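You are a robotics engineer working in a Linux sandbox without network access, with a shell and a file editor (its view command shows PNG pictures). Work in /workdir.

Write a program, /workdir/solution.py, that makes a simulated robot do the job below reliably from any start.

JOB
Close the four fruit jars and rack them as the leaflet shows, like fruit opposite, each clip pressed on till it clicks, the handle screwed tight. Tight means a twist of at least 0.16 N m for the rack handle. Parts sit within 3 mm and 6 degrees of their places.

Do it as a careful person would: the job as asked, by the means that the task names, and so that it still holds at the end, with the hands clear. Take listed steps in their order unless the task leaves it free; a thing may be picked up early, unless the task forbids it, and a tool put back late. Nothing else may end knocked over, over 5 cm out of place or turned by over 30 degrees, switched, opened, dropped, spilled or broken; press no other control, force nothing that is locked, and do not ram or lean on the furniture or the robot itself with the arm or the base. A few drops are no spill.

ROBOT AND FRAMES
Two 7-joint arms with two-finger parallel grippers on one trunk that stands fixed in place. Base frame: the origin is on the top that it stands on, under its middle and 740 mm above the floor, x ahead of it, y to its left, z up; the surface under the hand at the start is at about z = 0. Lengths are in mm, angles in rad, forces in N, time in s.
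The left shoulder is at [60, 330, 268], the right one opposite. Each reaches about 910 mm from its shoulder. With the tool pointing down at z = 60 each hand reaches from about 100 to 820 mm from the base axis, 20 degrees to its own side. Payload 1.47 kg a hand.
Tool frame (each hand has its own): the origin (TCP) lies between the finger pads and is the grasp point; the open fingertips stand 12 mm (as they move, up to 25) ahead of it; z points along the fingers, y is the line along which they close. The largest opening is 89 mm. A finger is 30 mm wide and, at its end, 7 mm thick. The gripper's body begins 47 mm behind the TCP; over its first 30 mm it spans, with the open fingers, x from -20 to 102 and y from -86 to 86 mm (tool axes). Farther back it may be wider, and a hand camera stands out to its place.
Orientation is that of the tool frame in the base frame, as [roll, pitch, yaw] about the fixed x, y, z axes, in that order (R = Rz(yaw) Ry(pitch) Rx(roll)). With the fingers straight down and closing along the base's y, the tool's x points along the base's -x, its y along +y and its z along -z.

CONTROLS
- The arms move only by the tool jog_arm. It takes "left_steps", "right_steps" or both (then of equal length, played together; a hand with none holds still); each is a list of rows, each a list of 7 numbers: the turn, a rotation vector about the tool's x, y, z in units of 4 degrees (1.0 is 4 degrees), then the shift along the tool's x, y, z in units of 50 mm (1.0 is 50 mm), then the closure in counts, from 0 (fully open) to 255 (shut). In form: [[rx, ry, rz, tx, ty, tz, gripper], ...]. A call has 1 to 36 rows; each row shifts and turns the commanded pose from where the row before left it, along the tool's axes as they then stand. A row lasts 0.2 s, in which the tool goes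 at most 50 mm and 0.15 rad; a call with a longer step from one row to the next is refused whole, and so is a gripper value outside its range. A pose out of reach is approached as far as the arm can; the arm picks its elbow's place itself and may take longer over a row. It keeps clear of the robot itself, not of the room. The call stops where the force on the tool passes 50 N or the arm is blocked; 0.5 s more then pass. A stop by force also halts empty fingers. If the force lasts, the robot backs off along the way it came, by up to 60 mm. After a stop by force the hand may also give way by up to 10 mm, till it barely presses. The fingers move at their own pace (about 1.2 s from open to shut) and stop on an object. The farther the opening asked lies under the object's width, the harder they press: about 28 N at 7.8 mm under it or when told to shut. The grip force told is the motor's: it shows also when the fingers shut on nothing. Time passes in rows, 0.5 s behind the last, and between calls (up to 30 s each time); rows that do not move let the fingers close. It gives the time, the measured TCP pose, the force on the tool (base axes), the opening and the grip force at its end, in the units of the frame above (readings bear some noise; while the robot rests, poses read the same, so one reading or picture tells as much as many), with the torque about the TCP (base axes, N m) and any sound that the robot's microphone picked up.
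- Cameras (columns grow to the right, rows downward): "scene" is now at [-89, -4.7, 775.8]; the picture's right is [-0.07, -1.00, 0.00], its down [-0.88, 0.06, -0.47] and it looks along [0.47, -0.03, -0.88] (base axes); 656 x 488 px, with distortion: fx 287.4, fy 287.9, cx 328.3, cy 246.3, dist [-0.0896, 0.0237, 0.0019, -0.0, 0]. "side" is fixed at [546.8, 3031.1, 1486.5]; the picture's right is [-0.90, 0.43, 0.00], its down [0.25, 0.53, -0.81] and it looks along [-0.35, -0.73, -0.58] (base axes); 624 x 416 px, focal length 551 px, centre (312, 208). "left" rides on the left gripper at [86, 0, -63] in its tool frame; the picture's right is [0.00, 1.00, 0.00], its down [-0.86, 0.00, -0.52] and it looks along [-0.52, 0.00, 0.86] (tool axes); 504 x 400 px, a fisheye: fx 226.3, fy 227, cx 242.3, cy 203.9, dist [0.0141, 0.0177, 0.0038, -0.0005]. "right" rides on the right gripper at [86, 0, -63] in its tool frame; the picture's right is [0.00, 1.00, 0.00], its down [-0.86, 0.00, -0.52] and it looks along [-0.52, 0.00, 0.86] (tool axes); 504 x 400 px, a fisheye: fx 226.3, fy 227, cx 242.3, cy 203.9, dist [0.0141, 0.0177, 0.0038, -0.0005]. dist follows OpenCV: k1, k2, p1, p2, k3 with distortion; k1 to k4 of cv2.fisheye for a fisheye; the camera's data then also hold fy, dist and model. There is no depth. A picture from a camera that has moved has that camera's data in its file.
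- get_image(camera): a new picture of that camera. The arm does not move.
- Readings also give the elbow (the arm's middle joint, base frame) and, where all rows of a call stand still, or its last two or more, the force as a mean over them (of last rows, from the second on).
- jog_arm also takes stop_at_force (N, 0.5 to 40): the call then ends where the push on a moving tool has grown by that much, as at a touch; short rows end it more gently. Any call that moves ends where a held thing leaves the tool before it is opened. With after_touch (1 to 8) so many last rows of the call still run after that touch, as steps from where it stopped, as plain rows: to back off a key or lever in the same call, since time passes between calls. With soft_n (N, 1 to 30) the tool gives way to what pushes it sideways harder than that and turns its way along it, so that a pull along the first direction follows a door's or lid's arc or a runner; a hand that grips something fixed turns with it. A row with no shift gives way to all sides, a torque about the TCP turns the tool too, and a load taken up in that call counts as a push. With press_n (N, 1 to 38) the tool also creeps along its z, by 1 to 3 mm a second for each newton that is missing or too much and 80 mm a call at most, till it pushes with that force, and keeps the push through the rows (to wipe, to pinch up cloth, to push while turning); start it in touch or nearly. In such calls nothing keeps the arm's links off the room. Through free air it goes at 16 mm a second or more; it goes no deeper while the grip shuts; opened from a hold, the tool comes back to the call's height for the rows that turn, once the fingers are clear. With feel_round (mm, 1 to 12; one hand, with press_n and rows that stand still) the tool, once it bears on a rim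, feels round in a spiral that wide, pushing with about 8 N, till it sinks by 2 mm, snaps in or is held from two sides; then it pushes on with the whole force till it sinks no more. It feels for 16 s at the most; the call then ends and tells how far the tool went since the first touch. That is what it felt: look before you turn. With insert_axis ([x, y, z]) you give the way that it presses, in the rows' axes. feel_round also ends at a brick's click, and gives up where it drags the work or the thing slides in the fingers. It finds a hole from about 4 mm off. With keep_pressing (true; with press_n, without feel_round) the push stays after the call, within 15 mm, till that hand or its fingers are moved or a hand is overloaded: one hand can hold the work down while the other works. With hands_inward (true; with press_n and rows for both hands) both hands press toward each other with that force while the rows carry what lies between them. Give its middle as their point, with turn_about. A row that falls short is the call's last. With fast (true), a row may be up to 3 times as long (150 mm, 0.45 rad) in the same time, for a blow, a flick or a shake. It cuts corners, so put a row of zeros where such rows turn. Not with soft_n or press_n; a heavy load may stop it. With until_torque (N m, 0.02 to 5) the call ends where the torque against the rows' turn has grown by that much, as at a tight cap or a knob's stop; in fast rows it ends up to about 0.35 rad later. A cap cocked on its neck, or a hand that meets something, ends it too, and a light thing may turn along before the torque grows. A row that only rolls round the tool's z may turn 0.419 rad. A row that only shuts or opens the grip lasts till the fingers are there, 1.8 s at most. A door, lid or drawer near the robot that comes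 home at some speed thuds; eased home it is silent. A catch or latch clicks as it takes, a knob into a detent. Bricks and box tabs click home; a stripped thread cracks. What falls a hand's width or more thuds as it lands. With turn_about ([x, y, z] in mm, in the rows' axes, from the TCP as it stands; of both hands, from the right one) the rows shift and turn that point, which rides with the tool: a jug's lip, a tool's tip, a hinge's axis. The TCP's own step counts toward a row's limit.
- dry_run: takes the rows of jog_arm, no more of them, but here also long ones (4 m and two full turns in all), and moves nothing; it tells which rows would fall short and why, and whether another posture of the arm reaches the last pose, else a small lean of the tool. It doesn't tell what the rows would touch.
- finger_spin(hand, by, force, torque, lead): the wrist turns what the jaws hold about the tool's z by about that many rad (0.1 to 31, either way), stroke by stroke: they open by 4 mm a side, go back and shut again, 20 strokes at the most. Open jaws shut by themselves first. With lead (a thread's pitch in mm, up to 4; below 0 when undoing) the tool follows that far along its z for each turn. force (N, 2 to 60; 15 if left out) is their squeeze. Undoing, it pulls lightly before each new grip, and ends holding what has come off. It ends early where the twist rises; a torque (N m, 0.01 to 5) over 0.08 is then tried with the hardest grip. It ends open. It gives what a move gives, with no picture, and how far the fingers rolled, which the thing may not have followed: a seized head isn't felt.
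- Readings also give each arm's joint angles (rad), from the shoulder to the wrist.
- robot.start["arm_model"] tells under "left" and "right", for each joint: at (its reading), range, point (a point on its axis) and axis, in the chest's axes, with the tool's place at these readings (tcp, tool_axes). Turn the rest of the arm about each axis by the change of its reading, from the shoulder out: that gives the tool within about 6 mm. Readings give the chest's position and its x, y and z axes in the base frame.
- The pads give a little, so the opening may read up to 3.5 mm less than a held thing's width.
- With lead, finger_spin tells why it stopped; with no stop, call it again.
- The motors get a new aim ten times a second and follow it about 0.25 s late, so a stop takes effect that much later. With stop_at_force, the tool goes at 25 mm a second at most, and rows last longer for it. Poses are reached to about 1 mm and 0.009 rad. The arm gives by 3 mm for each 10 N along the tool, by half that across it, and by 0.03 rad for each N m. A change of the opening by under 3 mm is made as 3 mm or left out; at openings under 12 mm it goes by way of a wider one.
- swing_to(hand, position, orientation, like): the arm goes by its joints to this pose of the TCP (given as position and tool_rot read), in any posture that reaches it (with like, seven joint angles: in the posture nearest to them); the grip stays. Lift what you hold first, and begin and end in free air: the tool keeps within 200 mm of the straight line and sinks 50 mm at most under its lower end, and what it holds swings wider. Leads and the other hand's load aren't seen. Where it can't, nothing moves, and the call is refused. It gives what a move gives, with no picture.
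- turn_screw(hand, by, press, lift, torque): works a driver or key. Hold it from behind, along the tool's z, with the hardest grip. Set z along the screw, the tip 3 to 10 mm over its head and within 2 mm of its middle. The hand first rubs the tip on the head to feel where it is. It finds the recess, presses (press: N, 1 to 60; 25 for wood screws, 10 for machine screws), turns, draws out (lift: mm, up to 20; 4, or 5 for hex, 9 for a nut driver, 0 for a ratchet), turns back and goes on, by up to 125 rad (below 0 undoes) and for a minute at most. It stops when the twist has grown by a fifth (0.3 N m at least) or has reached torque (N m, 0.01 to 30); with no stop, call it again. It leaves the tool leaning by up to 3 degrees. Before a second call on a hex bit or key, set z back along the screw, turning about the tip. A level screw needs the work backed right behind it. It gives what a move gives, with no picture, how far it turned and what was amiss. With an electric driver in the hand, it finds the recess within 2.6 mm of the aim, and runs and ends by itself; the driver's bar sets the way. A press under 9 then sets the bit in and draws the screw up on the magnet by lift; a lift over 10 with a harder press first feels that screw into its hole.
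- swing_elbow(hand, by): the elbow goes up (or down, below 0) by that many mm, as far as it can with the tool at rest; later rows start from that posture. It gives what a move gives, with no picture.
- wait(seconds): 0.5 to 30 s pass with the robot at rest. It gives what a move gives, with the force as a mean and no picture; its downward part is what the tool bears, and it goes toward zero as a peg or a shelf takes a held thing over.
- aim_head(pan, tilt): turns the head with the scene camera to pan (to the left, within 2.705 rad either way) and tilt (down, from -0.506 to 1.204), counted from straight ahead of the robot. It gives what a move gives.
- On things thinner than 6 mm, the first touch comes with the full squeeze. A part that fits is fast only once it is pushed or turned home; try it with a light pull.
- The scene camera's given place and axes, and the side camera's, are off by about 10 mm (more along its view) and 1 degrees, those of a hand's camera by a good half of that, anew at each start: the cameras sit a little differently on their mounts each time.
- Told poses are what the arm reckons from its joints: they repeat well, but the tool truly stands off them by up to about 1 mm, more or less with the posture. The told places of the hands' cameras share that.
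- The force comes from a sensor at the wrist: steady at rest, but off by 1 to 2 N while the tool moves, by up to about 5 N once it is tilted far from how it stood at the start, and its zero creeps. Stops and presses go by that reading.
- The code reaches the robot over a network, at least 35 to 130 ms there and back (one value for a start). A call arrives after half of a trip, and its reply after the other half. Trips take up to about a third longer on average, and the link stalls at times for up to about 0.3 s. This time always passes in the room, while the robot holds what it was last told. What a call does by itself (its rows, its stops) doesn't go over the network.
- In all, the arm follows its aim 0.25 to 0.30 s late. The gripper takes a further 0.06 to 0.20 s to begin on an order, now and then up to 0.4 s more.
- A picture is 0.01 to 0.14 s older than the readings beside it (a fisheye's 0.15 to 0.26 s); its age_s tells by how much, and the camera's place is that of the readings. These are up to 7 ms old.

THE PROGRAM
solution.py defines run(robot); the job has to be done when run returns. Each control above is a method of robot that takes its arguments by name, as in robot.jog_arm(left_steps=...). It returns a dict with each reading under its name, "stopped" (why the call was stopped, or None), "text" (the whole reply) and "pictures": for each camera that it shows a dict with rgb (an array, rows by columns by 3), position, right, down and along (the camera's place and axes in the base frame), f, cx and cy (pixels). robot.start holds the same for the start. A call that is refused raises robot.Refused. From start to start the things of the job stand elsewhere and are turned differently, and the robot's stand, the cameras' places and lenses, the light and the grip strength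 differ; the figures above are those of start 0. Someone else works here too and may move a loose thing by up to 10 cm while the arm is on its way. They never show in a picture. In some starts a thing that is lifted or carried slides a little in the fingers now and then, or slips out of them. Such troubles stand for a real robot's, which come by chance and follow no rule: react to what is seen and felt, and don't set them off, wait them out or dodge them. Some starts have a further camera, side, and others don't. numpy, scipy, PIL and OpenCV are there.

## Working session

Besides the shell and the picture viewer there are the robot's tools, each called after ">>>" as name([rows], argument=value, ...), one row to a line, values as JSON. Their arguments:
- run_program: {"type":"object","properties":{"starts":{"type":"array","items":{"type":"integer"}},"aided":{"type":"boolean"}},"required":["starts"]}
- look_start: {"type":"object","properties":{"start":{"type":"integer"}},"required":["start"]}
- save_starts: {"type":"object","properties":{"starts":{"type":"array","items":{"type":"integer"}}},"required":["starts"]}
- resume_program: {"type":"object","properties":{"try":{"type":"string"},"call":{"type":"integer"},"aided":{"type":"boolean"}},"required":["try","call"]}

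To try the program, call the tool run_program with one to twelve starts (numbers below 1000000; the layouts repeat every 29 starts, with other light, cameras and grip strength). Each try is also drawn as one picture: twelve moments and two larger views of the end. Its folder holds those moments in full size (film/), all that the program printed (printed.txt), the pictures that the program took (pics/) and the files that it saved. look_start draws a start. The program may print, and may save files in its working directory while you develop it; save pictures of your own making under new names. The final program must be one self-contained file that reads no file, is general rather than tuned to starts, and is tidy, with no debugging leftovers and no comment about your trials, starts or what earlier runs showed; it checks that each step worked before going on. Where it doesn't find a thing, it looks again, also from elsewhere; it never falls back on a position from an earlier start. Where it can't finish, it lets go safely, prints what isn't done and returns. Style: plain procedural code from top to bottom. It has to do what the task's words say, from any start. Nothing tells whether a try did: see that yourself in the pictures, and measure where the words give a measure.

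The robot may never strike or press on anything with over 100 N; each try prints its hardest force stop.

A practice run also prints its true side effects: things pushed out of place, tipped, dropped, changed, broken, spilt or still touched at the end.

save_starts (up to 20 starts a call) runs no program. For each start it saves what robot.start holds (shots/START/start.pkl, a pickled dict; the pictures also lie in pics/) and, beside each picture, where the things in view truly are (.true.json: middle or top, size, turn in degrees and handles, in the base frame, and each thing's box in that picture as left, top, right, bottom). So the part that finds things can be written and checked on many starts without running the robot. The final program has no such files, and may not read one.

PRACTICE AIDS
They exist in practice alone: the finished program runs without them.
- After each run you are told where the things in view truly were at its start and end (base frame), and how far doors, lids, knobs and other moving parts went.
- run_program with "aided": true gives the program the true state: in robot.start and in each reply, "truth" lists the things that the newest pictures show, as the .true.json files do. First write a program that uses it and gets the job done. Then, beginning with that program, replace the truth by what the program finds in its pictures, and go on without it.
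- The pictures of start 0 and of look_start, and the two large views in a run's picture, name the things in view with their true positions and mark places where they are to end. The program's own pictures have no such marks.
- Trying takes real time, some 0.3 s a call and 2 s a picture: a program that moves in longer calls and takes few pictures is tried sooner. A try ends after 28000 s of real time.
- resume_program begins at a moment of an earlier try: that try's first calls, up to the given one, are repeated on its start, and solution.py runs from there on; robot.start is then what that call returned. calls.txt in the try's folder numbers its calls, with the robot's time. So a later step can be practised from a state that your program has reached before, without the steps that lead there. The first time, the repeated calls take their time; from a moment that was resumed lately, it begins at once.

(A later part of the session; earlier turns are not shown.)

```bash
cd /workdir && cat src/p1_motion.py
```

```text
"""Close four fruit jars and rack them: jars, rings, lids, clips, then the handle.

Lengths are in mm and forces in N. A pose is a pair (position, rotation matrix).
"""
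import cv2
import numpy as np
from scipy import ndimage
from scipy.optimize import least_squares
from scipy.spatial.transform import Rotation

HANDS = ("left", "right")
UP = np.array([0.0, 0.0, 1.0])
DOWN = np.diag([-1.0, 1.0, -1.0])
OPEN = 88.8
CAMERA_AT = np.array([86.0, 0.0, -63.0])
SIGHT_LINE = np.array([-0.342, 0.0, 0.9397])  # from the camera, clear of the fingers
LENS_EDGE = 0.47  # cosine of the widest angle at which a hand's camera is of use
MAST = np.array([(20 - 0.15 * z, 0, z, 55) for z in range(10, 850, 70)], float)
BASES = np.array([(60, y, z, 68) for y in (-330, 330) for z in range(10, 200, 45)], float)
TRUNK = np.r_[MAST, BASES]
WALL_GAP = 18.0  # the wall stands at least this far off the bench's edge
STAND_DEPTH = 195.0  # from the leaflets' feet to the bench's back edge
LEAFLET_LEAN, LEAFLET_TOP = np.radians(20), 325.0
FIXED_POSTS = np.array([(60, 330, 66, 12), (60, 330, 52, 190), (60, -330, 66, 12), (60, -330, 52, 190),
                        (0, 0, 60, 200)], float)
CLUTTER_AREA, CELL = ((-60, 760), (-850, 750)), 6.0
HANDLE_LENGTH = 134.6  # from its foot to the middle of its bar
HOVER = 85.0  # how far above its work a hand stops to look
CLEAR_HEIGHT = 104.0  # a load this high up clears all that stands in the rack
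BY_SOCKET = 75.0  # a racked jar may be in the way of taking a part that is this near
WITHDRAW = 40.0  # how far open fingers draw back from a part, along their own line
PATIENCE = 1200.0  # seconds after which a step that keeps failing is given up

SOCKETS = np.array([(44, 44, 8), (-44, 44, 8), (-44, -44, 8), (44, -44, 8)], float)
HOLES = np.array([s + (x, y, 0) for s in SOCKETS for x, y in ((0, 0), (14, 0), (0, 14), (-14, 0), (0, -14))])
JARS = ("cherry", "plum")
LAYERS = (JARS * 2, ("ring",) * 4, ("lid",) * 4, ("clip",) * 4)  # what goes onto the four sockets, in this order
SEATS = {"cherry": 8, "plum": 8, "ring": 68.5, "lid": 71, "clip": 58}  # the height of a racked part's underside
RESTS = {**SEATS, "ring": 77, "clip": 59.4, "handle": 21.8}  # where that is when the part first bears on something
LEDGES = {"cherry": 14, "plum": 14, "lid": 6, "handle": 7.2}  # how much higher it rests beside its place
HEIGHTS = {"cherry": 69, "plum": 69, "ring": 3, "lid": 14, "clip": 41.5}
ON_SIDE = {"clip": (28.5, 8), "lid": (7, 28.5)}  # lying: from its underside to its place, and its axis's height
STUD_TOP = 28.6

state = {}  # the robot, its last reading, and per hand: model, aim, opening, load, camera
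world = {}  # what has been seen: walls, obstacles, the rack and the parts


class Trouble(Exception):
    """A step did not work out; the caller may look again and retry."""


class Missing(Exception):
    """A part is not at its place or not in the fingers; it has to be looked for."""


def miss(kind, place, reason):
    state["missing"] = (kind, place)
    raise Missing(f"the {kind} {reason}")


# ---------------------------------------------------------------- geometry

def turn(axis, degrees):
    return Rotation.from_rotvec(np.asarray(axis, float) * np.radians(degrees)).as_matrix()


def swung_onto(a, b):
    """The smallest rotation that turns the direction a into b."""
    return Rotation.align_vectors([unit(b)], [unit(a)])[0].as_matrix()


def tipped(tilts):
    """Rotations for rows of tilts, in degrees about the x and y axes."""
    return Rotation.from_rotvec(np.c_[tilts, np.zeros(len(tilts))], degrees=True).as_matrix()


def unit(v):
    return v / (np.linalg.norm(v, axis=-1, keepdims=True) + 1e-12)


def heading(degrees):
    return np.array([np.cos(np.radians(degrees)), np.sin(np.radians(degrees)), 0.0])


def bearing(v):
    return float(np.degrees(np.arctan2(v[1], v[0])))


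def at_height(p, z):
    return np.array([p[0], p[1], z], float)


def apart(p, q):
    return float(np.hypot(p[0] - q[0], p[1] - q[1]))


def angle_between(r0, r1):
    return float(np.degrees(Rotation.from_matrix(r0.T @ r1).magnitude()))


def tip_reach(width):
    """How far the fingertips stand ahead of the TCP at this opening."""
    return float(np.interp(width, [0, 6, 16, 26, 37, 47, 58, 68, 78, 89],
                           [23.9, 24.3, 24.8, 24.6, 23.9, 23.0, 21.2, 18.8, 15.8, 11.8]))


# ---------------------------------------------------------------- kinematics

def load_arm(start, hand):
    model = start["arm_model"][hand]
    chest = np.array(start["chest position"])
    axes = unit(np.array(model["axis"]))
    cross = np.array([np.cross(np.eye(3), axis) for axis in axes])
    return {"at": np.array(model["at"]), "range": np.array(model["range"]), "axes": axes,
            "points": np.array(model["point"]) + chest, "cross": cross, "cross2": cross @ cross,
            "tcp": np.array(model["tcp"]) + chest, "side": float(np.sign(axes[0, 2])),
            "tool": Rotation.from_matrix(np.array(model["tool_axes"]).T).as_matrix()}


def forward(hand, q):
    """Tool positions, tool rotations, joint points and joint axes for rows of joint angles."""
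    arm = state[hand]["arm"]
    change = (np.atleast_2d(q) - arm["at"])[:, :, None, None]
    n = len(change)
    rot, shift = np.tile(np.eye(3), (n, 1, 1)), np.zeros((n, 3))
    points, axes = np.empty((n, 7, 3)), np.empty((n, 7, 3))
    for j in range(7):
        points[:, j] = rot @ arm["points"][j] + shift
        axes[:, j] = rot @ arm["axes"][j]
        rot = rot @ (np.eye(3) + np.sin(change[:, j]) * arm["cross"][j]
                     + (1 - np.cos(change[:, j])) * arm["cross2"][j])
        shift = points[:, j] - rot @ arm["points"][j]
    return rot @ arm["tcp"] + shift, rot @ arm["tool"], points, axes


def inverse(hand, p, r, q, steps=25):
    """Joint angles for the poses (p, r) from the guesses q; the third joint keeps its guess."""
    q = np.array(np.atleast_2d(q), float)
    for _ in range(steps):
        now_p, now_r, points, axes = forward(hand, q)
        twist = Rotation.from_matrix(r @ now_r.transpose(0, 2, 1)).as_rotvec()
        error = np.concatenate([(p - now_p) / 300, twist], 1)
        jac = np.concatenate([np.cross(axes, now_p[:, None] - points) / 300, axes], 2)
        jac[:, 2] = 0
        gram = jac.transpose(0, 2, 1) @ jac + 3e-4 * np.eye(6)
        step = (jac @ np.linalg.solve(gram, error[..., None]))[..., 0]
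        q += step * np.minimum(1, 0.5 / (np.abs(step).max(1, keepdims=True) + 1e-9))
    q[:, ::2] = (q[:, ::2] + np.pi) % (2 * np.pi) - np.pi
    return q, (np.abs(error).max(1) < 2e-3) & (limit_margin(hand, q) > 0.1)


def limit_margin(hand, q):
    limits = state[hand]["arm"]["range"]
    return np.minimum(q - limits[:, 0], limits[:, 1] - q).min(-1)


def postures(hand, p, r):
    """Elbow-up postures for the poses (p, r): their joint angles and the pose each belongs to."""
    arm = state[hand]["arm"]
    wrist = p - 250 * r[:, :, 2] - arm["points"][0]
    facing = arm["side"] * np.arctan2(wrist[:, 1], wrist[:, 0])
    styles = [(0.0, 0.0)] + [(s * swivel, s * roll) for s in (1, -1)
                             for swivel, roll in ((0, 1.6), (0.5, 0), (1.0, 0), (0.8, -2.8), (1.3, -2.6))]
    guesses = np.array([[a - 0.8 * swivel, -0.2, swivel, 2.0, roll, 1.0 if abs(roll) < 2 else -0.8, 0.0]
                        for a in facing for swivel, roll in styles])
    index = np.repeat(np.arange(len(p)), len(styles))
    _, now_r, _, axes = forward(hand, guesses)
    twist = Rotation.from_matrix(r[index] @ now_r.transpose(0, 2, 1)).as_rotvec()
    guesses[:, 6] = (twist * axes[:, 6]).sum(1)
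    q, good = inverse(hand, p[index], r[index], guesses)
    good &= (q[:, 3] > 0.55) & (np.abs(q[:, 0]) < 2.5)
    return q[good], index[good]


def awkwardness(hand, q):
    """A cost that is small for plain postures away from the joints' ends and full stretch."""
    return (0.5 * np.abs(q[:, 2]) + 0.3 * np.abs(q[:, 4]) + 4 * np.maximum(0, 0.45 - limit_margin(hand, q))
            + 2 * np.maximum(0, 1.0 - q[:, 3]) + np.maximum(0, 0.3 - q[:, 5]))


# ---------------------------------------------------------------- clearance

def hand_balls(width):
    """The gripper and its camera as balls (x, y, z, radius) in the tool frame."""
    tip, y = tip_reach(width), width / 2
    balls = [(0, 0, -150, 42), (0, 0, -112, 40), (86, 0, -72, 22), (48, 0, -92, 16), (0, 0, -67, 21),
             (-45, 0, -112, 18)]
    for s in (-1, 1):
        balls += [(x, s * (y + 3.5), tip - back, 4) for x in (-11, 0, 11) for back in (4, 13)]
        balls += [(x, s * (y + 6), tip - 28, 7) for x in (-8, 8)]
        balls += [(0, s * (y + 10), tip - 46, 15), (0, s * (44 + y / 2), -62, 20), (0, s * 30, -80, 26)]
    return np.array(balls, float)


def place_balls(balls, p, r):
    centres = p[:, None] + np.einsum("nij,kj->nki", r, balls[:, :3])
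    return centres, balls[:, 3]


def arm_balls(hand, q):
    """The arm's links as balls, from the shoulder to the wrist, and the tool poses."""
    p, r, points, axes = forward(hand, q)
    side = state[hand]["arm"]["side"]
    shoulder, elbow, wrist, flange = points[:, 1], points[:, 3], points[:, 5], points[:, 6]
    upper, fore, z = axes[:, 2] * side, axes[:, 4] * side, r[:, :, 2]
    a2, a4, a6 = axes[:, 1] * side, axes[:, 3] * side, axes[:, 5] * side
    root = wrist - 342.5 * fore
    balls = [(shoulder, 56), (shoulder + 85 * a2, 56), (shoulder + 85 * a2 + 80 * upper, 56),
             (shoulder + 25 * a2 + 135 * upper, 56), (shoulder + 190 * upper, 50),
             (shoulder + 250 * upper, 54), (elbow, 56), (elbow - 85 * a4, 56),
             (root + 70 * fore - 75 * a4, 56), (root + 120 * fore - 10 * a4, 54), (root + 180 * fore, 46),
             (root + 235 * fore, 44), (root + 285 * fore - 60 * a6, 34), (wrist - 60 * a6, 42), (wrist, 48),
             (flange - 125 * z, 40), (flange - 90 * z, 47), (flange - 45 * z, 44)]
    return np.stack([c for c, _ in balls], 1), np.array([size for _, size in balls], float), p, r


def gap_to_room(centres, radii, skip=()):
    """Per row, the least gap from the balls to the walls, the leaflets, the clutter and the parts."""
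    parts = [part for part in world["parts"] if not any(part is skipped for skipped in skip)]
    cells = (centres - (CLUTTER_AREA[0][0], CLUTTER_AREA[1][0], 0)) / CELL
    gap = ndimage.map_coordinates(world["clutter"], cells.transpose(2, 0, 1), order=1, mode="nearest")
    for planes in world["solids"] + [planes for part in parts for planes in solids_of(part)]:
        gap = np.minimum(gap, (centres @ planes[:, :3].T - planes[:, 3]).max(-1))
    for posts in [FIXED_POSTS[:2], FIXED_POSTS[2:4], FIXED_POSTS[4:]] + [np.array(posts_of(part)) for part in parts]:
        extent = np.ptp(posts[:, :2], axis=0).max() + posts[:, 2].max()
        near = ((np.abs(centres[..., :2] - posts[0, :2]).max(-1) < extent + radii + 40)
                & (centres[..., 2] < posts[:, 3].max() + radii + 40))
        points = centres[near][:, None]
        side = np.hypot(points[..., 0] - posts[:, 0], points[..., 1] - posts[:, 1]) - posts[:, 2]
        above = points[..., 2] - posts[:, 3]
        outside = np.hypot(np.maximum(side, 0), np.maximum(above, 0))
        gap[near] = np.minimum(gap[near], (outside + np.minimum(np.maximum(side, above), 0)).min(1))
    return np.minimum((gap - radii).min(1), 40)


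def gap_between(centres, radii, others, other_radii):
    distance = np.linalg.norm(centres[:, :, None] - others[..., None, :, :], axis=-1)
    return (distance - radii[:, None] - other_radii).min((1, 2))


def bench_gap(p, r, width):
    """How high the gripper, bar its fingers, stays above the bench."""
    centres, radii = place_balls(hand_balls(width), p, r)
    return (centres[:, :, 2] - radii)[:, radii > 10].min(1)


def hand_gap(p, r, width, skip=()):
    """The gripper's gap to the room and the bench; it drops steeply where the robot guards the arms' bases."""
    centres, radii = place_balls(hand_balls(width), p, r)
    return np.min([gap_to_room(centres, radii, skip), bench_gap(p, r, width),
                   6 * (gap_between(centres, radii, BASES[:, :3], BASES[:, 3]) - 19)], 0)


def arm_gap(hand, q):
    """The gap of the arm's links to the room, and of arm and gripper to the rest of the robot."""
    centres, radii, p, r = arm_balls(hand, q)
    gap = np.minimum(gap_to_room(centres[:, 2:], radii[2:]), (centres[:, 4:, 2] - radii[4:]).min(1)) - 8
    balls = hand_balls(OPEN)
    grip, grip_radii = place_balls(balls[balls[:, 3] > 10], p, r)
    whole, whole_radii = np.concatenate([centres[:, 2:], grip], 1), np.r_[radii[2:], grip_radii]
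    gap = np.minimum(gap, gap_between(whole[:, 10:], whole_radii[10:], centres[:, :5], radii[:5]) - 25)
    gap = np.minimum(gap, gap_between(whole[:, 8:], whole_radii[8:], BASES[:, :3], BASES[:, 3]) - 12)
    gap = np.minimum(gap, gap_between(grip, grip_radii, centres[:, 5:12], radii[5:12]))
    for refused in state[hand]["refused"]:
        gap = np.minimum(gap, 200 * np.abs((q - refused) * (1, 1, 1, 1, 0.6, 0.6, 0.4)).max(1) - 30)
    links, link_radii, other_p, other_r = arm_balls(other(hand), state[other(hand)]["rest"])
    fingers, finger_radii = place_balls(balls[balls[:, 3] > 10], other_p, other_r)
    rest = np.concatenate([links[0], fingers[0], MAST[2:, :3]])
    rest_radii = np.r_[link_radii, finger_radii, MAST[2:, 3] - 30]
    return np.minimum(gap, gap_between(whole, whole_radii, rest, rest_radii) - 28)


def travel_gaps(hand, q):
    """Per posture, the gaps of gripper and load to the room and the bench, the arm's gap, and one for tipping."""
    p, r, _, _ = forward(hand, q)
    load = state[hand]["load"]
    balls = hand_balls(reading(hand, "grip_width"))
    balls = np.concatenate([balls[balls[:, 3] > 5], [[0, 0, 12, 16]]] + ([load["balls"]] if load else []))
    centres, radii = place_balls(balls, p, r)
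    upright = r[:, 2] @ load["rot"][:, 2] if load and load["level"] else np.ones(len(q))
    return np.c_[gap_to_room(centres, radii), (centres[:, :, 2] - radii).min(1) - 50, arm_gap(hand, q),
                 (upright - np.cos(np.radians(11))) * 3000]


# ---------------------------------------------------------------- moving

def command(name, **arguments):
    try:
        reply = getattr(state["robot"], name)(**arguments)
    except state["robot"].Refused as refusal:
        raise Trouble(f"{name} was refused: {refusal}") from None
    if "left_position" in reply:
        state["reading"] = reply
    if reply.get("heard"):
        state["heard"] = True
    if "left the tool" in (reply.get("stopped") or "") and state[state["working"]]["load"]:
        lose_load(state["working"])
    return reply


def lose_load(hand):
    load, (p, r) = state[hand]["load"], pose(hand)
    state[hand]["load"] = None
    miss(load["kind"], p + r @ load["at"], "has slipped out of the fingers")


def reading(hand, name):
    return state["reading"][f"{hand}_{name}"]


def joints(hand):
    return np.array(reading(hand, "joint angles"))


def pose(hand):
    return np.array(reading(hand, "position")), Rotation.from_euler("xyz", reading(hand, "tool_rot")).as_matrix()


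def counts(width):
    return float(np.clip(255 * (1 - width / OPEN), 0, 255))


def grip(hand, width):
    """Drive the fingers to this opening (0: the hardest grip) and return the opening they reach."""
    state[hand]["opening"] = width
    reply = command("jog_arm", **{f"{hand}_steps": [[0, 0, 0, 0, 0, 0, counts(width)]]})
    if reply["stopped"]:
        state[hand]["aim"] = pose(hand)
    return reading(hand, "grip_width")


def rows_to(hand, p, r, step):
    """The rows that take the tool from where it is aimed to the pose (p, r) on a straight line."""
    p0, r0 = state[hand]["aim"]
    twist = Rotation.from_matrix(r0.T @ r).as_rotvec()
    n = int(np.clip(np.ceil(max(np.linalg.norm(p - p0) / step, np.linalg.norm(twist) / 0.1)), 1, 36))
    return [[*(np.degrees(twist / n) / 4).tolist(),
             *((p - p0) @ r0 @ Rotation.from_rotvec(twist * i / n).as_matrix() / n / 50).tolist(),
             counts(state[hand]["opening"])] for i in range(n)]


def glide(hand, p, r=None, step=25.0, **options):
    """Move the tool on a straight line; returns the reply, whose "stopped" tells of a touch."""
    r = state[hand]["aim"][1] if r is None else r
    reply = command("jog_arm", **{f"{hand}_steps": rows_to(hand, p, r, step)}, **options)
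    short = "out of reach" in reply["text"]
    state[hand]["aim"] = pose(hand) if reply["stopped"] or short else (np.array(p, float), r)
    if short and np.linalg.norm(pose(hand)[0] - p) > 3 and not reply["stopped"]:
        raise Trouble("the arm falls short")
    return reply


def check_reach(hand, p, r):
    if "fall short" in command("dry_run", **{f"{hand}_steps": rows_to(hand, p, r, 10.0)})["text"]:
        raise Trouble("the arm would fall short")


def settle(hand, p, r, point=0 * UP):
    """Go with care to a nearby pose, exact at a point of the tool; tells whether the way there was free."""
    if glide(hand, p, r, step=8.0, stop_at_force=8)["stopped"]:
        return False
    for _ in range(2):
        error = p - pose(hand)[0] + (r - pose(hand)[1]) @ point
        if np.linalg.norm(error) > 0.4:
            glide(hand, state[hand]["aim"][0] + error)
    return True


def shift(hand, way, **options):
    return glide(hand, state[hand]["aim"][0] + way, **options)


def feel(hand, way, force):
    """Move slowly, stopping at a touch of about that force; tells whether there was one."""
    return bool(shift(hand, way, step=2.0, stop_at_force=force)["stopped"])


def line_of(q0, q1):
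    return np.linspace(q0, q1, int(np.abs(q1 - q0).max() / 0.07) + 3)


def free_legs(hand, legs, floors, wanted):
    """Which straight legs in joint space keep the wanted distance; near tight ends less is asked."""
    if not legs:
        return np.zeros(0, bool)
    lines = [line_of(a, b) for a, b in legs]
    q = np.concatenate(lines)
    for end, gaps in floors:
        wanted = np.minimum(wanted, gaps - 2 + 25 * np.abs(q - end)[:, :6].max(1, keepdims=True))
    bad = (travel_gaps(hand, q) < wanted).any(1)
    return np.array([not part.any() for part in np.split(bad, np.cumsum([len(line) for line in lines])[:-1])])


def waypoints(hand, starts, ends, spread, random):
    """Postures scattered about and above the lines from some of the starts to some of the ends."""
    first, last = (random.choice(postures, 60) for postures in (starts, ends))
    share = random.uniform(0, 1, (60, 7))
    share[:30] = share[:30, :1].round()
    via = first + share * (last - first)
    p, r, _, _ = forward(hand, via)
    p += random.normal(0, 150 * spread, p.shape) + UP * random.uniform(np.where(p[:, 2:] > 400, -150, 20), 200)
    load = state[hand]["load"]
    if load and load["level"]:
        r = np.array([turn(UP, bearing(x)) @ load["rot"].T for x in r @ load["rot"][:, 0]])
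    via[:, 2] += random.normal(0, spread, 60)
    via, good = inverse(hand, p, r, via, 15)
    return via[good & (via[:, 1] > -1.1)]


def find_route(hand, goal):
    """Postures that lead to the goal: straight, else along two trees of paths grown from either end."""
    start, random = joints(hand), np.random.default_rng(0)
    floors = list(zip((start, goal), travel_gaps(hand, np.array([start, goal]))))
    if free_legs(hand, [(start, goal)], floors, 22.0)[0]:
        return [goal]
    trees = [[[start]], [[goal]]]
    tips = lambda paths: np.array([path[-1] for path in paths])
    for spread, wanted in ((0.15, 22), (0.4, 22), (0.8, 22), (0.4, 15), (0.6, 15), (0.3, 9), (0.6, 9), (0.8, 9)):
        via = waypoints(hand, *map(tips, trees), spread, random)
        via = via[travel_gaps(hand, via).min(1) > wanted] if len(via) else via
        for paths in trees:
            grown = [paths[k] + [v] for v in via for k in np.argsort(np.abs(tips(paths) - v).sum(1))[:2]]
            free = free_legs(hand, [path[-2:] for path in grown], floors, wanted)
            paths += list({path[-1].tobytes(): path for path, ok in zip(grown, free) if ok}.values())
        routes = sorted(((a, b) for a in trees[0] for b in trees[1]), key=lambda pair: (
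            2 * np.abs(pair[0][-1] - pair[1][-1]).sum() + np.abs(np.diff(pair[0] + pair[1][::-1], axis=0)).sum()))[:60]
        for (a, b), free in zip(routes, free_legs(hand, [(a[-1], b[-1]) for a, b in routes], floors, wanted)):
            if free:
                return (a + b[::-1][np.array_equal(a[-1], b[-1]):])[1:]
    raise Trouble("no clear way for the arm")


def travel(hand, goal, p, r):
    """Swing the arm through free air into the posture goal, which holds the tool at (p, r)."""
    stops = [joints(hand)]
    for q in find_route(hand, goal):
        line = line_of(stops[-1], q)
        places, turns, points, _ = forward(hand, line)
        paces = [np.linalg.norm(np.diff(track, axis=0), axis=1).sum() / most for track, most in (
            (places, 190), (points[:, 5], 150), (turns[:, :, 2], 0.55), (line[:, :6], 0.9), (line[:, 6:], 1.6))]
        stops += list(np.linspace(stops[-1], q, int(max(paces)) + 2)[1:])
    places, turns, _, _ = forward(hand, np.array(stops))
    places[-1], turns[-1] = p, r
    for q, place, rot in list(zip(stops, places, turns))[1:]:
        try:
            reply = command("swing_to", hand=hand, position=place.tolist(), like=q.tolist(),
                            orientation=Rotation.from_matrix(rot).as_euler("xyz").tolist())
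        except Trouble:
            state[hand]["refused"] = state[hand]["refused"][-7:] + [q]
            raise
        state[hand]["aim"] = pose(hand) if reply["stopped"] else (place, rot)
        if reply["stopped"]:
            raise Trouble(reply["stopped"])


def rank_poses(hand, options, skip=(), extra=0, most=40):
    """Sort out the options that the arm can take up; the best come first.

    An option holds the working pose "p", "r", the way "back" from it to where the hand hovers,
    the fingers' "opening" and a "cost". Those returned also hold the hovering posture "q", and
    a cost raised by tight gaps and awkward postures.
    """
    if not options:
        return []
    p, r, back, opening = (np.array([o[key] for o in options]) for key in ("p", "r", "back", "opening"))
    away, gap = -WITHDRAW * r[:, :, 2], np.zeros(len(options))
    for width in set(opening):
        same = opening == width
        gap[same] = np.min([hand_gap((p + way)[same], r[same], width, skip)
                            for way in (0 * back, 0.15 * back, 0.5 * back, back, away)], 0)
    cost = np.array([o["cost"] for o in options]) + 12 / (np.maximum(gap, 0) + 2)
    order = [i for i in np.argsort(cost) if gap[i] >= world["margin"] + extra]
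    ranked = []
    for first in range(0, min(len(order), 6 * most), most):
        chosen = np.array(order[first:first + most])
        low, index = postures(hand, p[chosen], r[chosen])
        if not len(low):
            continue
        index = chosen[index]
        high, good = inverse(hand, p[index] + back[index], r[index], low, 12)
        drawn, clear = inverse(hand, p[index] + away[index], r[index], low, 8)
        room = np.min([arm_gap(hand, q) for q in (low, high, drawn)], 0)
        total = (cost[index] + np.maximum(awkwardness(hand, low), awkwardness(hand, high))
                 + 10 / (np.maximum(room, 0) + 5) + 0.06 * np.abs(high - joints(hand)).sum(1))
        good &= clear & (room > world["margin"] - 1) & (np.abs(high - low).max(1) < 1.0)
        ranked += [{**options[index[k]], "q": high[k], "cost": total[k], "number": index[k], "skip": skip}
                   for k in np.flatnonzero(good)]
        if len({o["number"] for o in ranked}) >= 6:
            break
    return sorted(ranked, key=lambda o: o["cost"])


def hover_at(hand, ranked, what):
    """Travel to the hovering pose of the first option that works, and return that option."""
    reason = "out of reach"
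    for option in ranked[:6]:
        try:
            travel(hand, option["q"], option["p"] + option["back"], option["r"])
            return option
        except Trouble as trouble:
            reason = str(trouble)
    raise Trouble(f"can't get to {what}: {reason}")
```

```bash
cd /workdir && cat src/p6_carry.py | head -330
```

```text
# ---------------------------------------------------------------- grips

def tilt_of(part):
    return tipped([part.get("tilt", (0, 0))])[0]


def frame_of(part):
    """A part's own frame: the middle of its underside and its axes, as if it stood upright."""
    if part["kind"] == "handle":
        y = unit(np.cross(-part["stem"], part["axis"]))
        return part["at"] + HANDLE_LENGTH * part["stem"], np.array([np.cross(y, -part["stem"]), y, -part["stem"]]).T
    rot = tilt_of(part) @ turn(UP, part.get("yaw", 0))
    if part.get("standing", True):
        return part["at"], rot
    if part.get("way") == "upturned":
        return part["at"] + HEIGHTS[part["kind"]] * UP, rot @ turn((1, 0, 0), 180)
    if part["kind"] in ON_SIDE:
        back, height = ON_SIDE[part["kind"]]
        return part["at"] - back * rot[:, 1] + height * UP, rot @ turn((1, 0, 0), -90)
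    return part["at"] - 57 * rot[:, 0] + 26 * UP, rot @ turn((0, 1, 0), 87)


def part_at(kind, at, rot):
    """The part whose own frame is (at, rot), set down on the bench."""
    part = {"kind": kind, "at": at_height(at, 0), "yaw": bearing(rot[:, 0]), "standing": rot[2, 2] > 0.7}
    if kind == "handle":
        part.update(at=at + HANDLE_LENGTH * rot[:, 2], stem=-rot[:, 2], axis=rot[:, 0])
    elif kind in ON_SIDE and abs(rot[2, 2]) > 0.7:
        part["way"] = "standing" if part["standing"] else "upturned"
    elif kind in ON_SIDE:
        part.update(at=at_height(at + ON_SIDE[kind][0] * rot[:, 2], 0), yaw=bearing(rot[:, 2]) - 90, way="lying")
    elif not part["standing"]:
        part.update(at=at_height(at + 57 * rot[:, 2], 0), yaw=bearing(rot[:, 2]))
    return part


def balls_of(kind):
    """A part as balls (x, y, z, radius) in its own frame."""
    if kind == "handle":
        return np.array([(x, 0, HANDLE_LENGTH, 11) for x in range(-24, 25, 12)]
                        + [(0, 0, z, 13 if z < 15 else 7) for z in range(9, 126, 9)])
    if kind == "clip":
        return np.array([(x, 0, 27, 9) for x in range(-28, 29, 8)] + [(0, 0, 36, 10)]
                        + [(x, 0, z, 9) for x in (-29, 29) for z in (7, 17)])
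    rings = {"ring": [(25.5, 1.5, 20, 5)], "lid": [(22, 7, 12, 9), (9, 7, 4, 10)]}.get(
        kind, [(20, 8, 10, 9), (0, 30, 1, 29), (22, 59, 12, 10), (0, 52, 1, 22)])
    return np.concatenate([np.c_[circle(radius, z, count), np.full(count, size)] for radius, z, count, size in rings])


def pinches(tip, closing, approach, size, opening, cost, floor=1.2, **more):
    """The two ways of shutting the fingers on something of that size, their tips' middle at tip or above the floor."""
    options = []
    for y in (closing, -closing):
        r = np.array([np.cross(y, approach), y, approach]).T
        lowest = tip[2] - 15 * abs(r[2, 0]) - (opening / 2 + 7) * abs(r[2, 1])
        p = tip - approach * (tip_reach(size) + max(0, floor - lowest) / max(-approach[2], 0.1))
        options.append({"p": p, "r": r, "back": -HOVER * approach, "size": size, "opening": opening, "cost": cost,
                        "rests": False, "final": True, **more})
    return options


def round_grips(part):
    """Jars are taken by the flange, lids by the rim, and rings by their wall."""
    options, at = [], part["at"]
    if not part.get("standing", True):
        mouth, across = heading(part["yaw"]), heading(part["yaw"] + 90)
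        for tilt in (30, 22, 10, 0, -25):
            approach = turn(across, tilt) @ -UP
            options += pinches(at - 30 * mouth + 27.5 * UP + 11 * approach, across, approach, 52, 72, (30 - tilt) / 20)
        return options
    for yaw in range(0, 360 if part["kind"] == "ring" else 180, 15):
        across = heading(yaw)
        if part["kind"] == "ring":
            options += pinches(at + 23.2 * across, across, -UP, 10.4, 22, 0, 0, rests=True)
            for tilt in (-18, 18):
                approach = turn(across, tilt) @ -UP
                tip = at + 25.3 * across + 10.5 * unit(approach * (1, 1, 0)) + 4.6 * UP
                for opening in (20, 14):
                    options += pinches(tip, across, approach, 6.5, opening, 8 - opening / 4, 0, rests=True, final=False)
            continue
        for tilt in (0, -15, 15, -30, 30, -42, 42):
            approach = turn(across, tilt) @ -UP
            if part["kind"] == "lid":
                tip = at + 2 * UP + 9 * unit(approach * (1, 1, 0)) + 15 * abs(np.sin(np.radians(tilt))) * UP
            else:
                tip = at + 57 * UP + 22 * approach
            for opening in (76, 67):
                options += pinches(tip, across, approach, 56.8, opening, abs(tilt) / 15 + (76 - opening) / 12)
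    if part["kind"] in JARS and at[2] > 4:
        return [{**option, "back": HOVER * UP} for option in options]
    if np.any(part.get("tilt")) or over_rack(part):
        rot = tilt_of(part)
        plumb = [{**o, "p": o["p"] + (rot - np.eye(3)) @ at_height(o["p"] - at, 0), "cost": 1}
                 for o in options if part["kind"] == "ring" and o["final"]]
        options = plumb + [{**o, "p": at + rot @ (o["p"] - at), "r": rot @ o["r"], "back": rot @ o["back"]}
                           for o in options]
        return [{**o, "cost": o["cost"] + sunk(o)} for o in options if sunk(o) < 4 - world["margin"]]
    return options


def righting_grips(part):
    """Grips that lay an upturned lid or clip on its side, lay flat a lid on its rim, or just shift the clip."""
    options, is_lid, across = [], part["kind"] == "lid", heading(part["yaw"] + 90)
    for tilt in () if is_lid else range(-45, 46, 15):
        options += pinches(part["at"] + 4 * UP, across, turn(across, tilt) @ -UP, 16, 28, 2, final=False)
    for yaw in part["yaw"] + np.arange(0, 360 if part["way"] == "upturned" else 1, 30 if is_lid else 180):
        at, rot = frame_of({**part, "yaw": yaw})
        for tilt in np.radians((0, 22, 30, 60, 68)):
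            sin, cos = np.sin(tilt), np.cos(tilt)
            if not is_lid:
                tip, approach = (0, 6.8 - 15 * cos, 14), (0, sin, cos)
            elif part["way"] == "upturned":
                tip, approach = (0, 9, 12 - 15 * sin), (0, sin, cos)
            else:
                tip, approach = (0, 9, 2 + 15 * cos), (0, cos, -sin)
            options += pinches(at + rot @ tip, rot[:, 0], rot @ approach, 56.8 if is_lid else 64.4, 76,
                               4 * abs(cos - 0.86), yaw=yaw)
    return options


def sunk(option):
    """How far a grip's fingertips would be in the bench, the board or the rack's frame."""
    tips = np.array([(x, side * y, tip_reach(option["size"])) for x in range(-15, 16, 5) for side in (-1, 1)
                     for y in np.arange(option["size"] / 2, option["opening"] / 2 + 8, 2)])
    tips = option["p"] + tips @ option["r"].T
    return max(0, (floor_under(tips) - tips[:, 2]).max())


def clip_grips(clip):
    """A standing clip is pressed on by its hump, from above; the other grips serve to stand it up or shift it."""
    options, at = [], clip["at"]
    along, legs = heading(clip["yaw"]), heading(clip["yaw"] - 90)
    if clip["standing"]:
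        options += pinches(at + 29.3 * UP, along, -UP, 14.8, 28, 0, rests=True)
        for tilt in range(-45, 46, 15):
            options += pinches(at + 30 * UP, along, turn(along, tilt) @ -UP, 14.8, 26, 1, 30, final=False)
            options += pinches(at + 24 * UP, legs, turn(legs, tilt) @ -UP, 16, 28, 1, final=False)
        return options
    for tilt in (30, 22, 40, 15, 0, -15, -30, -40):
        cos, sin = np.cos(np.radians(tilt)), np.sin(np.radians(tilt))
        approach, height = sin * legs - cos * UP, (1.2 + 15 * abs(sin)) * UP
        for opening in (78, 72):
            cost = abs(tilt - 30) / 25 + (78 - opening) / 6
            options += pinches(at + (27 - 15 * cos) * legs + height, along, approach, 64.4, opening, cost)
        if -15 <= tilt <= 22:
            back = 2 + 15 * cos + 16 * max(-sin, 0) / cos
            options += pinches(at - back * legs + height, along, approach, 14.8, 26, 3.5)
        options += pinches(at - 6.5 * legs + height, legs, sin * along - cos * UP, 13.5, 26, 2 + abs(tilt) / 30,
                           final=False)
    return options


def stem_grips(point, stem, floor, cost):
    """Grips on a lying stem at a point, the fingertips above that floor; dearer where just their corners reach it."""
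    options = []
    for roll in (0, -15, 15, -30, 30, -45, 45):
        closing = turn(stem, roll) @ unit(np.cross(UP, stem))
        for pitch in (30, 15, 0, -20, -40):
            approach = turn(closing, pitch) @ np.cross(closing, stem)
            for depth in (7, 3):
                for option in pinches(point + depth * approach, closing, approach, 10, 22, cost, floor + 1.2):
                    short = max(0, (point - option["p"]) @ approach - 23.5)
                    option["cost"] += abs(roll) / 25 + (30 - pitch) / 30 + (7 - depth) / 5 + short
                    if short <= abs(pitch) / 8:
                        options.append(option)
    return options


def handle_grips(handle):
    """A standing handle is taken by its bar, a lying one by its stem; an end of the bar serves to shift it."""
    at, rot = frame_of(handle)
    if handle["standing"]:
        return pinches(handle["at"] + 20.4 * handle["stem"], rot[:, 1], handle["stem"], 18.4, 44, 0,
                       final=not over_rack(handle))
    options, stem = [], rot[:, 2]
    for length in (90, 103, 70, 50, 35):
        point = at + length * stem
        point[2] = max(point[2], floor_under(point) + 5)
        for floor in set(floor_under(point + circle(18, 0, 12))):
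            options += stem_grips(point, stem, floor, abs(90 - length) / 30)
    for outward in (rot[:, 0], -rot[:, 0]):
        down = np.cross(outward, stem) * np.sign(np.cross(stem, outward)[2])
        for tilt in np.radians((0, 15, 30)):
            approach = np.cos(tilt) * down - np.sin(tilt) * outward
            options += pinches(handle["at"] + 22.5 * outward + 7 * down, stem, approach, 18.4, 30, 3, final=False)
    return options


def grips_of(part):
    if part.get("way") == "upturned" or (part["kind"], part.get("way")) == ("lid", "lying"):
        return righting_grips(part)
    return {"clip": clip_grips, "handle": handle_grips}.get(part["kind"], round_grips)(part)


def as_load(part, option, p, r):
    """How a part sits in a tool that has shut on it at the pose (p, r)."""
    at, rot = frame_of({**part, "yaw": option["yaw"]} if "yaw" in option else part)
    load = {"kind": part["kind"], "size": option["size"], "opening": option["opening"],
            "level": part["kind"] in JARS and part.get("standing", True),
            "extras": {key: part[key] for key in ("top",) if key in part}}
    return seated(load, (at - p) @ r, r.T @ rot)


def seated(load, at, rot):
    balls = balls_of(load["kind"])
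    return {**load, "at": at, "rot": rot, "balls": np.c_[at + balls[:, :3] @ rot.T, balls[:, 3]]}


# ---------------------------------------------------------------- places

def all_round(at, rot, cost=0.0, step=30):
    """A place (at, rot, cost) for a part, turned every way about the upright."""
    return [(at, turn(UP, yaw) @ rot, cost) for yaw in range(0, 360, step)]


def free_spots(part, righted):
    """Places on the bare bench within easy reach for a part, as it is or righted by a quarter turn."""
    grid = bench_grid((140, 560), (-520, 380), 20, 15).reshape(-1, 3)
    room = 55 + gap_to_room(grid[:, None], np.array([55.0]), [part])
    reach = {side: np.linalg.norm(grid[:, :2] - (60, side * 330), axis=1) for side in (-1, 1)}
    cost = ((95 - room) / 10 + np.linalg.norm(grid - world["rack"]["at"], axis=1) / 250
            + np.maximum(0, 250 - np.linalg.norm(grid, axis=1)) / 25
            + 3 * (not righted) * (np.linalg.norm(grid - part["at"], axis=1) < 80)
            + sum(weight * (np.maximum(0, reach[side] - 540) + np.maximum(0, 280 - reach[side])) / 60
                  for side, weight in ((-1, 1.0), (1, 0.3))))
    spots = []
    for i in np.argsort(cost):
        if room[i] > 45 and on_bench(grid[i], 50) and all(apart(grid[i], spot) > 70 for spot, _ in spots):
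            spots.append((grid[i], cost[i]))
    rot = frame_of({**part, "tilt": (0, 0)})[1]
    if righted:
        rot = turn((1, 0, 0), -90 * (part.get("way") == "upturned"))
    elif part["kind"] == "handle":
        rot = swung_onto(rot[:, 2], UP if part["standing"] else rot[:, 2] * (1, 1, 0)) @ rot
    height = {"handle": 10, "clip": 8, "lid": 28.5}.get(part["kind"], 26)
    if abs(rot[2, 2]) > 0.7:
        height = HEIGHTS[part["kind"]] if rot[2, 2] < 0 else 0
    middle = balls_of(part["kind"])[:, :3].mean(0) * (0, 0, 1)
    places = [(at_height(spot - turned @ middle, height), turned, cost)
              for spot, cost in spots[:6] for _, turned, _ in all_round(spot, rot)]
    return with_room_to_grip(part, places) if places and not righted else places


def with_room_to_grip(part, places):
    """The places, dearer where the hand would lack the room to take the part up again."""
    ats, rots = (np.array([place[k] for place in places]) for k in (0, 1))
    gaps = [np.full(len(places), np.inf)]
    for option in sorted(grips_of(part), key=lambda option: (not option["final"], option["cost"]))[:2]:
        load = as_load(part, option, option["p"], option["r"])
        r = rots @ load["rot"].T
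        gaps.append(hand_gap(ats - r @ load["at"], r, option["opening"], [part]))
    return [(at, rot, cost + max(0, 8 - gap) / 2) for (at, rot, cost), gap in zip(places, np.min(gaps, 0))]


def rack_places(kind, socket):
    """The places for a part on the stack in a socket, or for the handle on the stud."""
    rack = world["rack"]
    at = at_height(rack["at"] if kind == "handle" else sockets()[socket], RESTS[kind])
    return all_round(at, turn(UP, rack["yaw"] + 90), step=180 if kind == "clip" else 20)


def put_options(load, places, skip=()):
    """The tool poses that hold the load a little above each of the places, where it has room."""
    options = []
    for number, (at, rot, cost) in enumerate(places):
        r = rot @ load["rot"].T
        options.append({"p": at - r @ load["at"] + 8 * UP, "r": r, "back": (HOVER - 8) * UP, "cost": cost,
                        "opening": load["opening"], "place": number})
    if not options:
        return []
    p, r = (np.array([option[key] for option in options]) for key in "pr")
    room = np.minimum(gap_to_room(*place_balls(load["balls"], p, r), [world["rack"], *skip]),
                      bench_gap(p, r, load["opening"]) - 2)
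    return [option for option, gap in zip(options, room) if gap > 7 + world["margin"]]


def style_of(load):
    """What matters about a grip when the part may be put down turned any way."""
    return (load["opening"], *np.round(load["at"] / 4), *np.round(load["rot"][:, 2] * 10))


def plan_hand(hand, part, grips, places, skip):
    """The grips, best first, with which this hand can take a part and put it at one of the places."""
    puts, good = {}, []
    for _ in range(5):
        ranked = rank_poses(hand, grips, skip)
        for option in ranked:
            style = style_of(option["load"])
            if style not in puts and not (good and sum(map(bool, puts.values())) >= 3):
                puts[style] = rank_poses(hand, put_options(option["load"], places, [part]), [part], most=24)
            if puts.get(style):
                onward = min(put["cost"] / 2 + 0.5 * max(0, abs(put["q"][4] - option["q"][4]) - 1.5) ** 2
                             * (1 + 4 * option["load"]["level"]) for put in puts[style])
                good.append({**option, "cost": option["cost"] + onward})
        if not ranked or any(option["cost"] < 7 for option in good):
            break
        grips = [option for option in grips if style_of(option["load"]) not in puts]
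        puts = {}
    return sorted(good, key=lambda option: option["cost"])


def plan_pick(part, places, final, ignore=()):
    """The hand, and its grips best first, that can take a part and put it at one of the places."""
    grips = []
    for option in grips_of(part):
        doubt = sum(3 * (apart(option["p"], p) < 15 and abs(option["r"][:, 1] @ r[:, 1]) > 0.9)
                    + 2 * (angle_between(option["r"], r) < 25)
                    for p, r in world["failed grips"] if apart(option["p"], p) < 45)
        if doubt < 10 and (option["final"] or not final):
            grips.append({**option, "cost": option["cost"] + doubt,
                          "load": as_load(part, option, option["p"], option["r"])})
    skip = [part, *ignore] + parts_of("board") * (part["kind"] == "ring" or bool(np.any(part.get("tilt"))))
    plans = []
    for hand in sorted(HANDS, key=lambda hand: hand != state["working"]):
        if not state[hand]["mount"].any() or (plans and plans[0][2] < 4):
            continue
        good = plan_hand(hand, part, grips, places, skip)
        if good:
            plans.append((hand, good, good[0]["cost"] + (hand != state["working"])))
    return min(plans, key=lambda plan: plan[2])[:2] if plans else None


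def plan_move(part, places):
    """The hand, the grips and the goal for a part's next move; None if there is none.

    A standing part goes straight to its places. One that doesn't is first righted on a free spot,
    and one that is hard to get at, or has fallen onto something, is first shifted as it is.
    """
```

```bash
cd /workdir && cat src/p6_carry.py | tail -n +331
```

```text
    if (part["at"][2] < 4 or part["kind"] in ("ring", "handle")) and not np.any(part.get("tilt")):
        goal = places if part.get("standing", True) else free_spots(part, True)
        plan = plan_pick(part, goal, True)
        if plan:
            return *plan, goal
    goal = free_spots(part, False)
    plan = plan_pick(part, goal, False)
    return plan and (*plan, goal)


# ---------------------------------------------------------------- picking up and setting down

def see_again(view, part):
    """The part as a close view shows it, near where it was thought to be; None if it isn't there."""
    kind = part["kind"]
    if kind == "clip":
        seen = fit_clip([view], (*part["at"][:2], part["yaw"]), part["way"], 9, part["at"][2])
        return seen if seen["score"] > 0.19 else None
    if kind in JARS and not part.get("standing", True):
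        seen = fit_fallen_jar([view], (*part["at"][:2], part["yaw"]), 9, 20)
        return {**seen, "kind": kind} if seen["score"] > 0.4 else None
    if part.get("way") == "lying":
        return part
    if kind != "handle":
        tilt = part.get("tilt", (0, 0))
        rise = 6 * (kind == "ring" and not np.any(tilt))
        seen = fit_jar([view], part, 12) if kind in JARS else fit_round([view], kind, part["at"], 12, rise, tilt)
        return seen if seen["score"] > 0.25 else None
    bar = blue_blob(view, part["at"], 50)
    if bar is None or apart(bar[0], part["at"]) > 12:
        return None
    if not part["standing"] or over_rack(part):
        return part if apart(bar[0], part["at"]) < 4 else None
    foot = fit_round([view], "foot", at_height(bar[0], 0), 4.6)
    return {**part, "at": at_height(foot["at"] if foot["score"] > 0.4 else bar[0], HANDLE_LENGTH),
            "axis": heading(bar[1]) * np.sign(heading(bar[1]) @ part["axis"])}


def check_grip(hand):
    load, width = state[hand]["load"], reading(hand, "grip_width")
    if width < 3:
        lose_load(hand)
    if abs(width - load["size"]) > 3.5:
        load["size"] = width
        raise Trouble(f"the {load['kind']} sits askew in the fingers")


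def is_held_down(hand):
    """Whether the load stays where it is under a light pull."""
    rest, hanging = state[hand]["aim"][0], state[hand]["load"]["hanging"]
    held = any(shift(hand, UP)[f"{hand}_force"][2] < hanging - 3.5 for _ in range(6))
    if held:
        glide(hand, rest)
    return held


def on_thread(hand):
    """Whether the load is the handle and has taken the stud's thread; it then counts as started, not as a load."""
    load, (p, r) = state[hand]["load"], state[hand]["aim"]
    foot, stud = p + r @ load["at"], at_height(world["rack"]["at"], STUD_TOP)
    if load["kind"] == "handle" and np.linalg.norm(foot - stud) < 25 and is_held_down(hand):
        state[hand]["load"] = state["retreat"] = None
        world.update(handle="started", pivot=foot)
    return world["handle"] == "started"


def check_free(hand):
    """Make sure that lifting the load won't take the rack along."""
    if on_thread(hand):
        raise Trouble("the handle is on its thread already")


def aim_at(hand, part, grips):
    """Hover over a part for the first of the grips that can be reached, and fit that grip to a last look."""
    take_turn(hand)
    grip(hand, OPEN if part["kind"] == "handle" else grips[0]["opening"])
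    option = hover_at(hand, grips, f"the {part['kind']}")
    seen, just_found = see_again(take_view(hand), part), part.pop("just found", False)
    if seen is None and not just_found:
        forget(part)
        miss(part["kind"], part["at"], "isn't where it was")
    world["failed grips"].append((option["p"], option["r"]))
    old_at, old_rot = frame_of(part)
    part.update(seen or {})
    at, rot = frame_of(part)
    p, r = at + rot @ old_rot.T @ (option["p"] - old_at), rot @ old_rot.T @ option["r"]
    if hand_gap(p[None], r[None], option["opening"], option["skip"])[0] < world["margin"] - 3:
        raise Trouble(f"the {part['kind']} has moved")
    if state[hand]["opening"] != option["opening"]:
        grip(hand, option["opening"])
    check_reach(hand, p + 2 * r[:, 2], r)
    return {**option, "p": p, "r": r}


def pick(hand, part, grips):
    """Take a part and lift it."""
    part["tries"] = part.get("tries", 0) + 1
    option = aim_at(hand, part, grips)
    p, r = option["p"], option["r"]
    state["retreat"] = p + option["back"]
    glide(hand, p + option["back"], r)
    if settle(hand, p - 7 * r[:, 2], r) and feel(hand, (12 if option["rests"] else 7) * r[:, 2], 3):
        shift(hand, -0.4 * r[:, 2])
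    forget(part)
    if (pose(hand)[0] - p) @ r[:, 2] < (-5 if option["rests"] else -3):
        miss(part["kind"], part["at"], "doesn't let the fingers down")
    hanging = reading(hand, "force")[2] - 1
    if abs(grip(hand, 0) - option["size"]) > 3.5:
        grip(hand, option["opening"])
        miss(part["kind"], part["at"], "isn't between the fingers")
    state[hand]["load"] = {**as_load(part, option, *((p, r) if option["rests"] else pose(hand))), "hanging": hanging}
    check_free(hand)
    shift(hand, option["back"], step=12.0)
    state["retreat"] = None
    check_grip(hand)
    world["failed grips"].pop()


def carry_to(hand, places, what, extra_cost=lambda q: 0):
    """Bring the load over the best of the places, and return that place's number."""
    ranked = rank_poses(hand, put_options(state[hand]["load"], places))
    option = hover_at(hand, sorted(ranked, key=lambda option: option["cost"] + extra_cost(option["q"])), what)
    check_grip(hand)
    state[hand]["load"]["hanging"] = reading(hand, "force")[2]
    return option["place"]


def touch_down(hand, at, rot, clear, depth=5):
    """Lower the load from clear above a place until it rests; returns how far above the place that is."""
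    load = state[hand]["load"]
    r = rot @ load["rot"].T
    p = at - r @ load["at"]
    if state[hand]["aim"][0][2] < p[2] + clear:
        check_free(hand)
        glide(hand, at_height(state[hand]["aim"][0], p[2] + clear))
    glide(hand, at_height(p, min(state[hand]["aim"][0][2], p[2] + max(clear, CLEAR_HEIGHT - at[2]))), r)
    state["retreat"] = p + HOVER * UP
    rests = not settle(hand, p + clear * UP, r, load["at"]) or feel(hand, -(clear + depth) * UP, 2.5)
    check_grip(hand)
    if not rests:
        state[hand]["load"] = seated(load, load["at"] + depth * UP @ r, load["rot"])
        raise Trouble(f"the {load['kind']} finds nothing to rest on")
    return pose(hand)[0][2] - p[2]


def take_up_slide(hand, at, rot, high):
    """Feel on the ledge beside its place how far the load has slid down in the fingers, and allow for that."""
    load, r = state[hand]["load"], state[hand]["aim"][1]
    ledge = LEDGES[load["kind"]]
    slid = touch_down(hand, at + 7 * r[:, 1], rot, high + ledge + 4) - ledge
    if slid > 18:
        raise Trouble(f"something is in the {load['kind']}'s way")
    if slid > 1.5:
        state[hand]["load"] = seated(load, load["at"] - slid * UP @ r, load["rot"])
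    return slid > 1.5


def seat_load(hand, at, rot, spacing):
    """Lower the load into its place; where it lands high, try round about, so far apart."""
    kind = state[hand]["load"]["kind"]
    ledge, seated_below, highs = LEDGES[kind], {"lid": 2.2, "handle": 3.8}.get(kind, 8.0), []
    for hop, aside in enumerate([0 * UP, *circle(spacing, 0, 6), *circle(1.85 * spacing, 0, 12)]):
        high = touch_down(hand, at + aside, rot, ledge + (5 if hop else 16))
        if high > (ledge + 1.5 if hop else seated_below) and take_up_slide(hand, at, rot, high):
            high = touch_down(hand, at + aside, rot, ledge + 5)
        if high < -1.5 and kind == "handle":
            raise Trouble("the handle has missed the stud")
        if high <= seated_below:
            return
        highs.append(high)
    if kind == "lid" and np.allclose(highs, ledge, atol=1):
        state[hand]["load"]["extras"].update(way="upturned", standing=False)
        raise Trouble("the lid is upside down")
    raise Trouble(f"the {kind} won't go down into its place")


def let_go(hand, opening):
    """Open the fingers, draw them back along their own line, and rise."""
    state[hand]["load"] = state["retreat"] = None
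    grip(hand, opening)
    z = state[hand]["aim"][1][:, 2]
    shift(hand, -WITHDRAW * z, step=12.0)
    shift(hand, (HOVER + WITHDRAW * z[2]) * UP)


def see_foot(hand):
    """If the load is the handle, hanging by its bar, work out from the place of its foot how it leans."""
    load, (p, r) = state[hand]["load"], pose(hand)
    if load["kind"] != "handle" or load["rot"][2, 2] > -0.9:
        return
    foot = fit_round([take_view(hand)], "foot", p + r @ load["at"], 24)
    if foot["score"] > 0.4:
        at, bar = (foot["at"] - p) @ r, load["at"] + HANDLE_LENGTH * load["rot"][:, 2]
        state[hand]["load"] = seated(load, at, swung_onto(load["rot"][:, 2], bar * (1, 0, 1) - at) @ load["rot"])


def set_down(hand, places):
    """Put the load on the bench at one of the places; it is a known part again."""
    at, rot, _ = places[carry_to(hand, places, "a free spot")]
    see_foot(hand)
    touch_down(hand, at, rot, 24, 22)
    load, (p, r) = state[hand]["load"], pose(hand)
    part = part_at(load["kind"], at_height(p + r @ load["at"], at[2]), r @ load["rot"])
    world["parts"].append({**part, **load["extras"]})
    if part["kind"] == "handle":
        state[hand]["load"] = None
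        grip(hand, load["size"] + 5)
    let_go(hand, load["opening"] + 14 * (part["kind"] == "handle"))


def shift_part(part):
    """Put a part on a free spot as it is; tells whether there was a way to."""
    goal = free_spots(part, False)
    plan = plan_pick(part, goal, False)
    if plan:
        pick(plan[0], part, plan[1])
        set_down(plan[0], goal)
    return bool(plan)


def make_room(part):
    """Shift a neighbour that keeps the hands from a part, unless the part lies on it; else make do with less room."""
    spots = free_spots(part, False)
    beside = [known for known in world["parts"] if known is not part and known["kind"] not in ("rack", "board")
              and not (np.any(part.get("tilt")) and any(apart(post, part["at"]) < 26 for post in posts_of(known)))]
    for neighbour in sorted(beside, key=lambda known: apart(known["at"], part["at"]))[:3]:
        if plan_pick(part, spots, False, [neighbour]) and shift_part(neighbour):
            return
    racked = [(apart(socket, part["at"]), k) for k, socket in enumerate(sockets())
              if 0 < len(world["rack"]["stacks"][k]) < len(LAYERS)]
    if racked and min(racked)[0] < BY_SOCKET and part["kind"] not in JARS:
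        loosen(min(racked)[1])
        forget(part)
        world["sought"] = (part["kind"], part["at"])
        raise Trouble(f"a jar has to make way for the {part['kind']}")
    world["failed grips"] = world["failed grips"][1:]
    world["margin"] = max(world["margin"] - 2.5, -6.5)
    raise Trouble(f"no hand can take the {part['kind']}")


def loose_parts(kind):
    """The loose parts of a kind, in the order to try them; they are looked for if none is known."""
    for thorough in (False, True):
        if not parts_of(kind):
            search_for(kind, thorough)
    if not parts_of(kind):
        if world["hidden"] == kind:
            world.update(hidden=None, sought=(kind, world["rack"]["at"]))
            for socket in range(len(SOCKETS)):
                loosen(socket)
        raise Trouble(f"no {kind} is to be seen")
    return sorted(parts_of(kind), key=lambda part: (part.get("tries", 0), "top" not in part, not part.get("standing"),
                                                    -part["at"][1]))


def fetch(kind, socket):
    """Pick up a part so that it can be put in its place in the rack; returns the hand that holds it."""
    for moves in range(6):
        parts, places = loose_parts(kind), rack_places(kind, socket)
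        if strays():
            raise Trouble("the rack has to be cleared first")
        if moves >= 3:
            world["margin"] = max(world["margin"] - 2.5, -6.5)
        for part in parts:
            plan = plan_move(part, places)
            if plan:
                hand, grips, goal = plan
                pick(hand, part, grips)
                if goal is places:
                    return hand
                set_down(hand, goal)
                break
        else:
            make_room(parts[0])
    raise Trouble(f"the {kind} can't be brought to its place")
```

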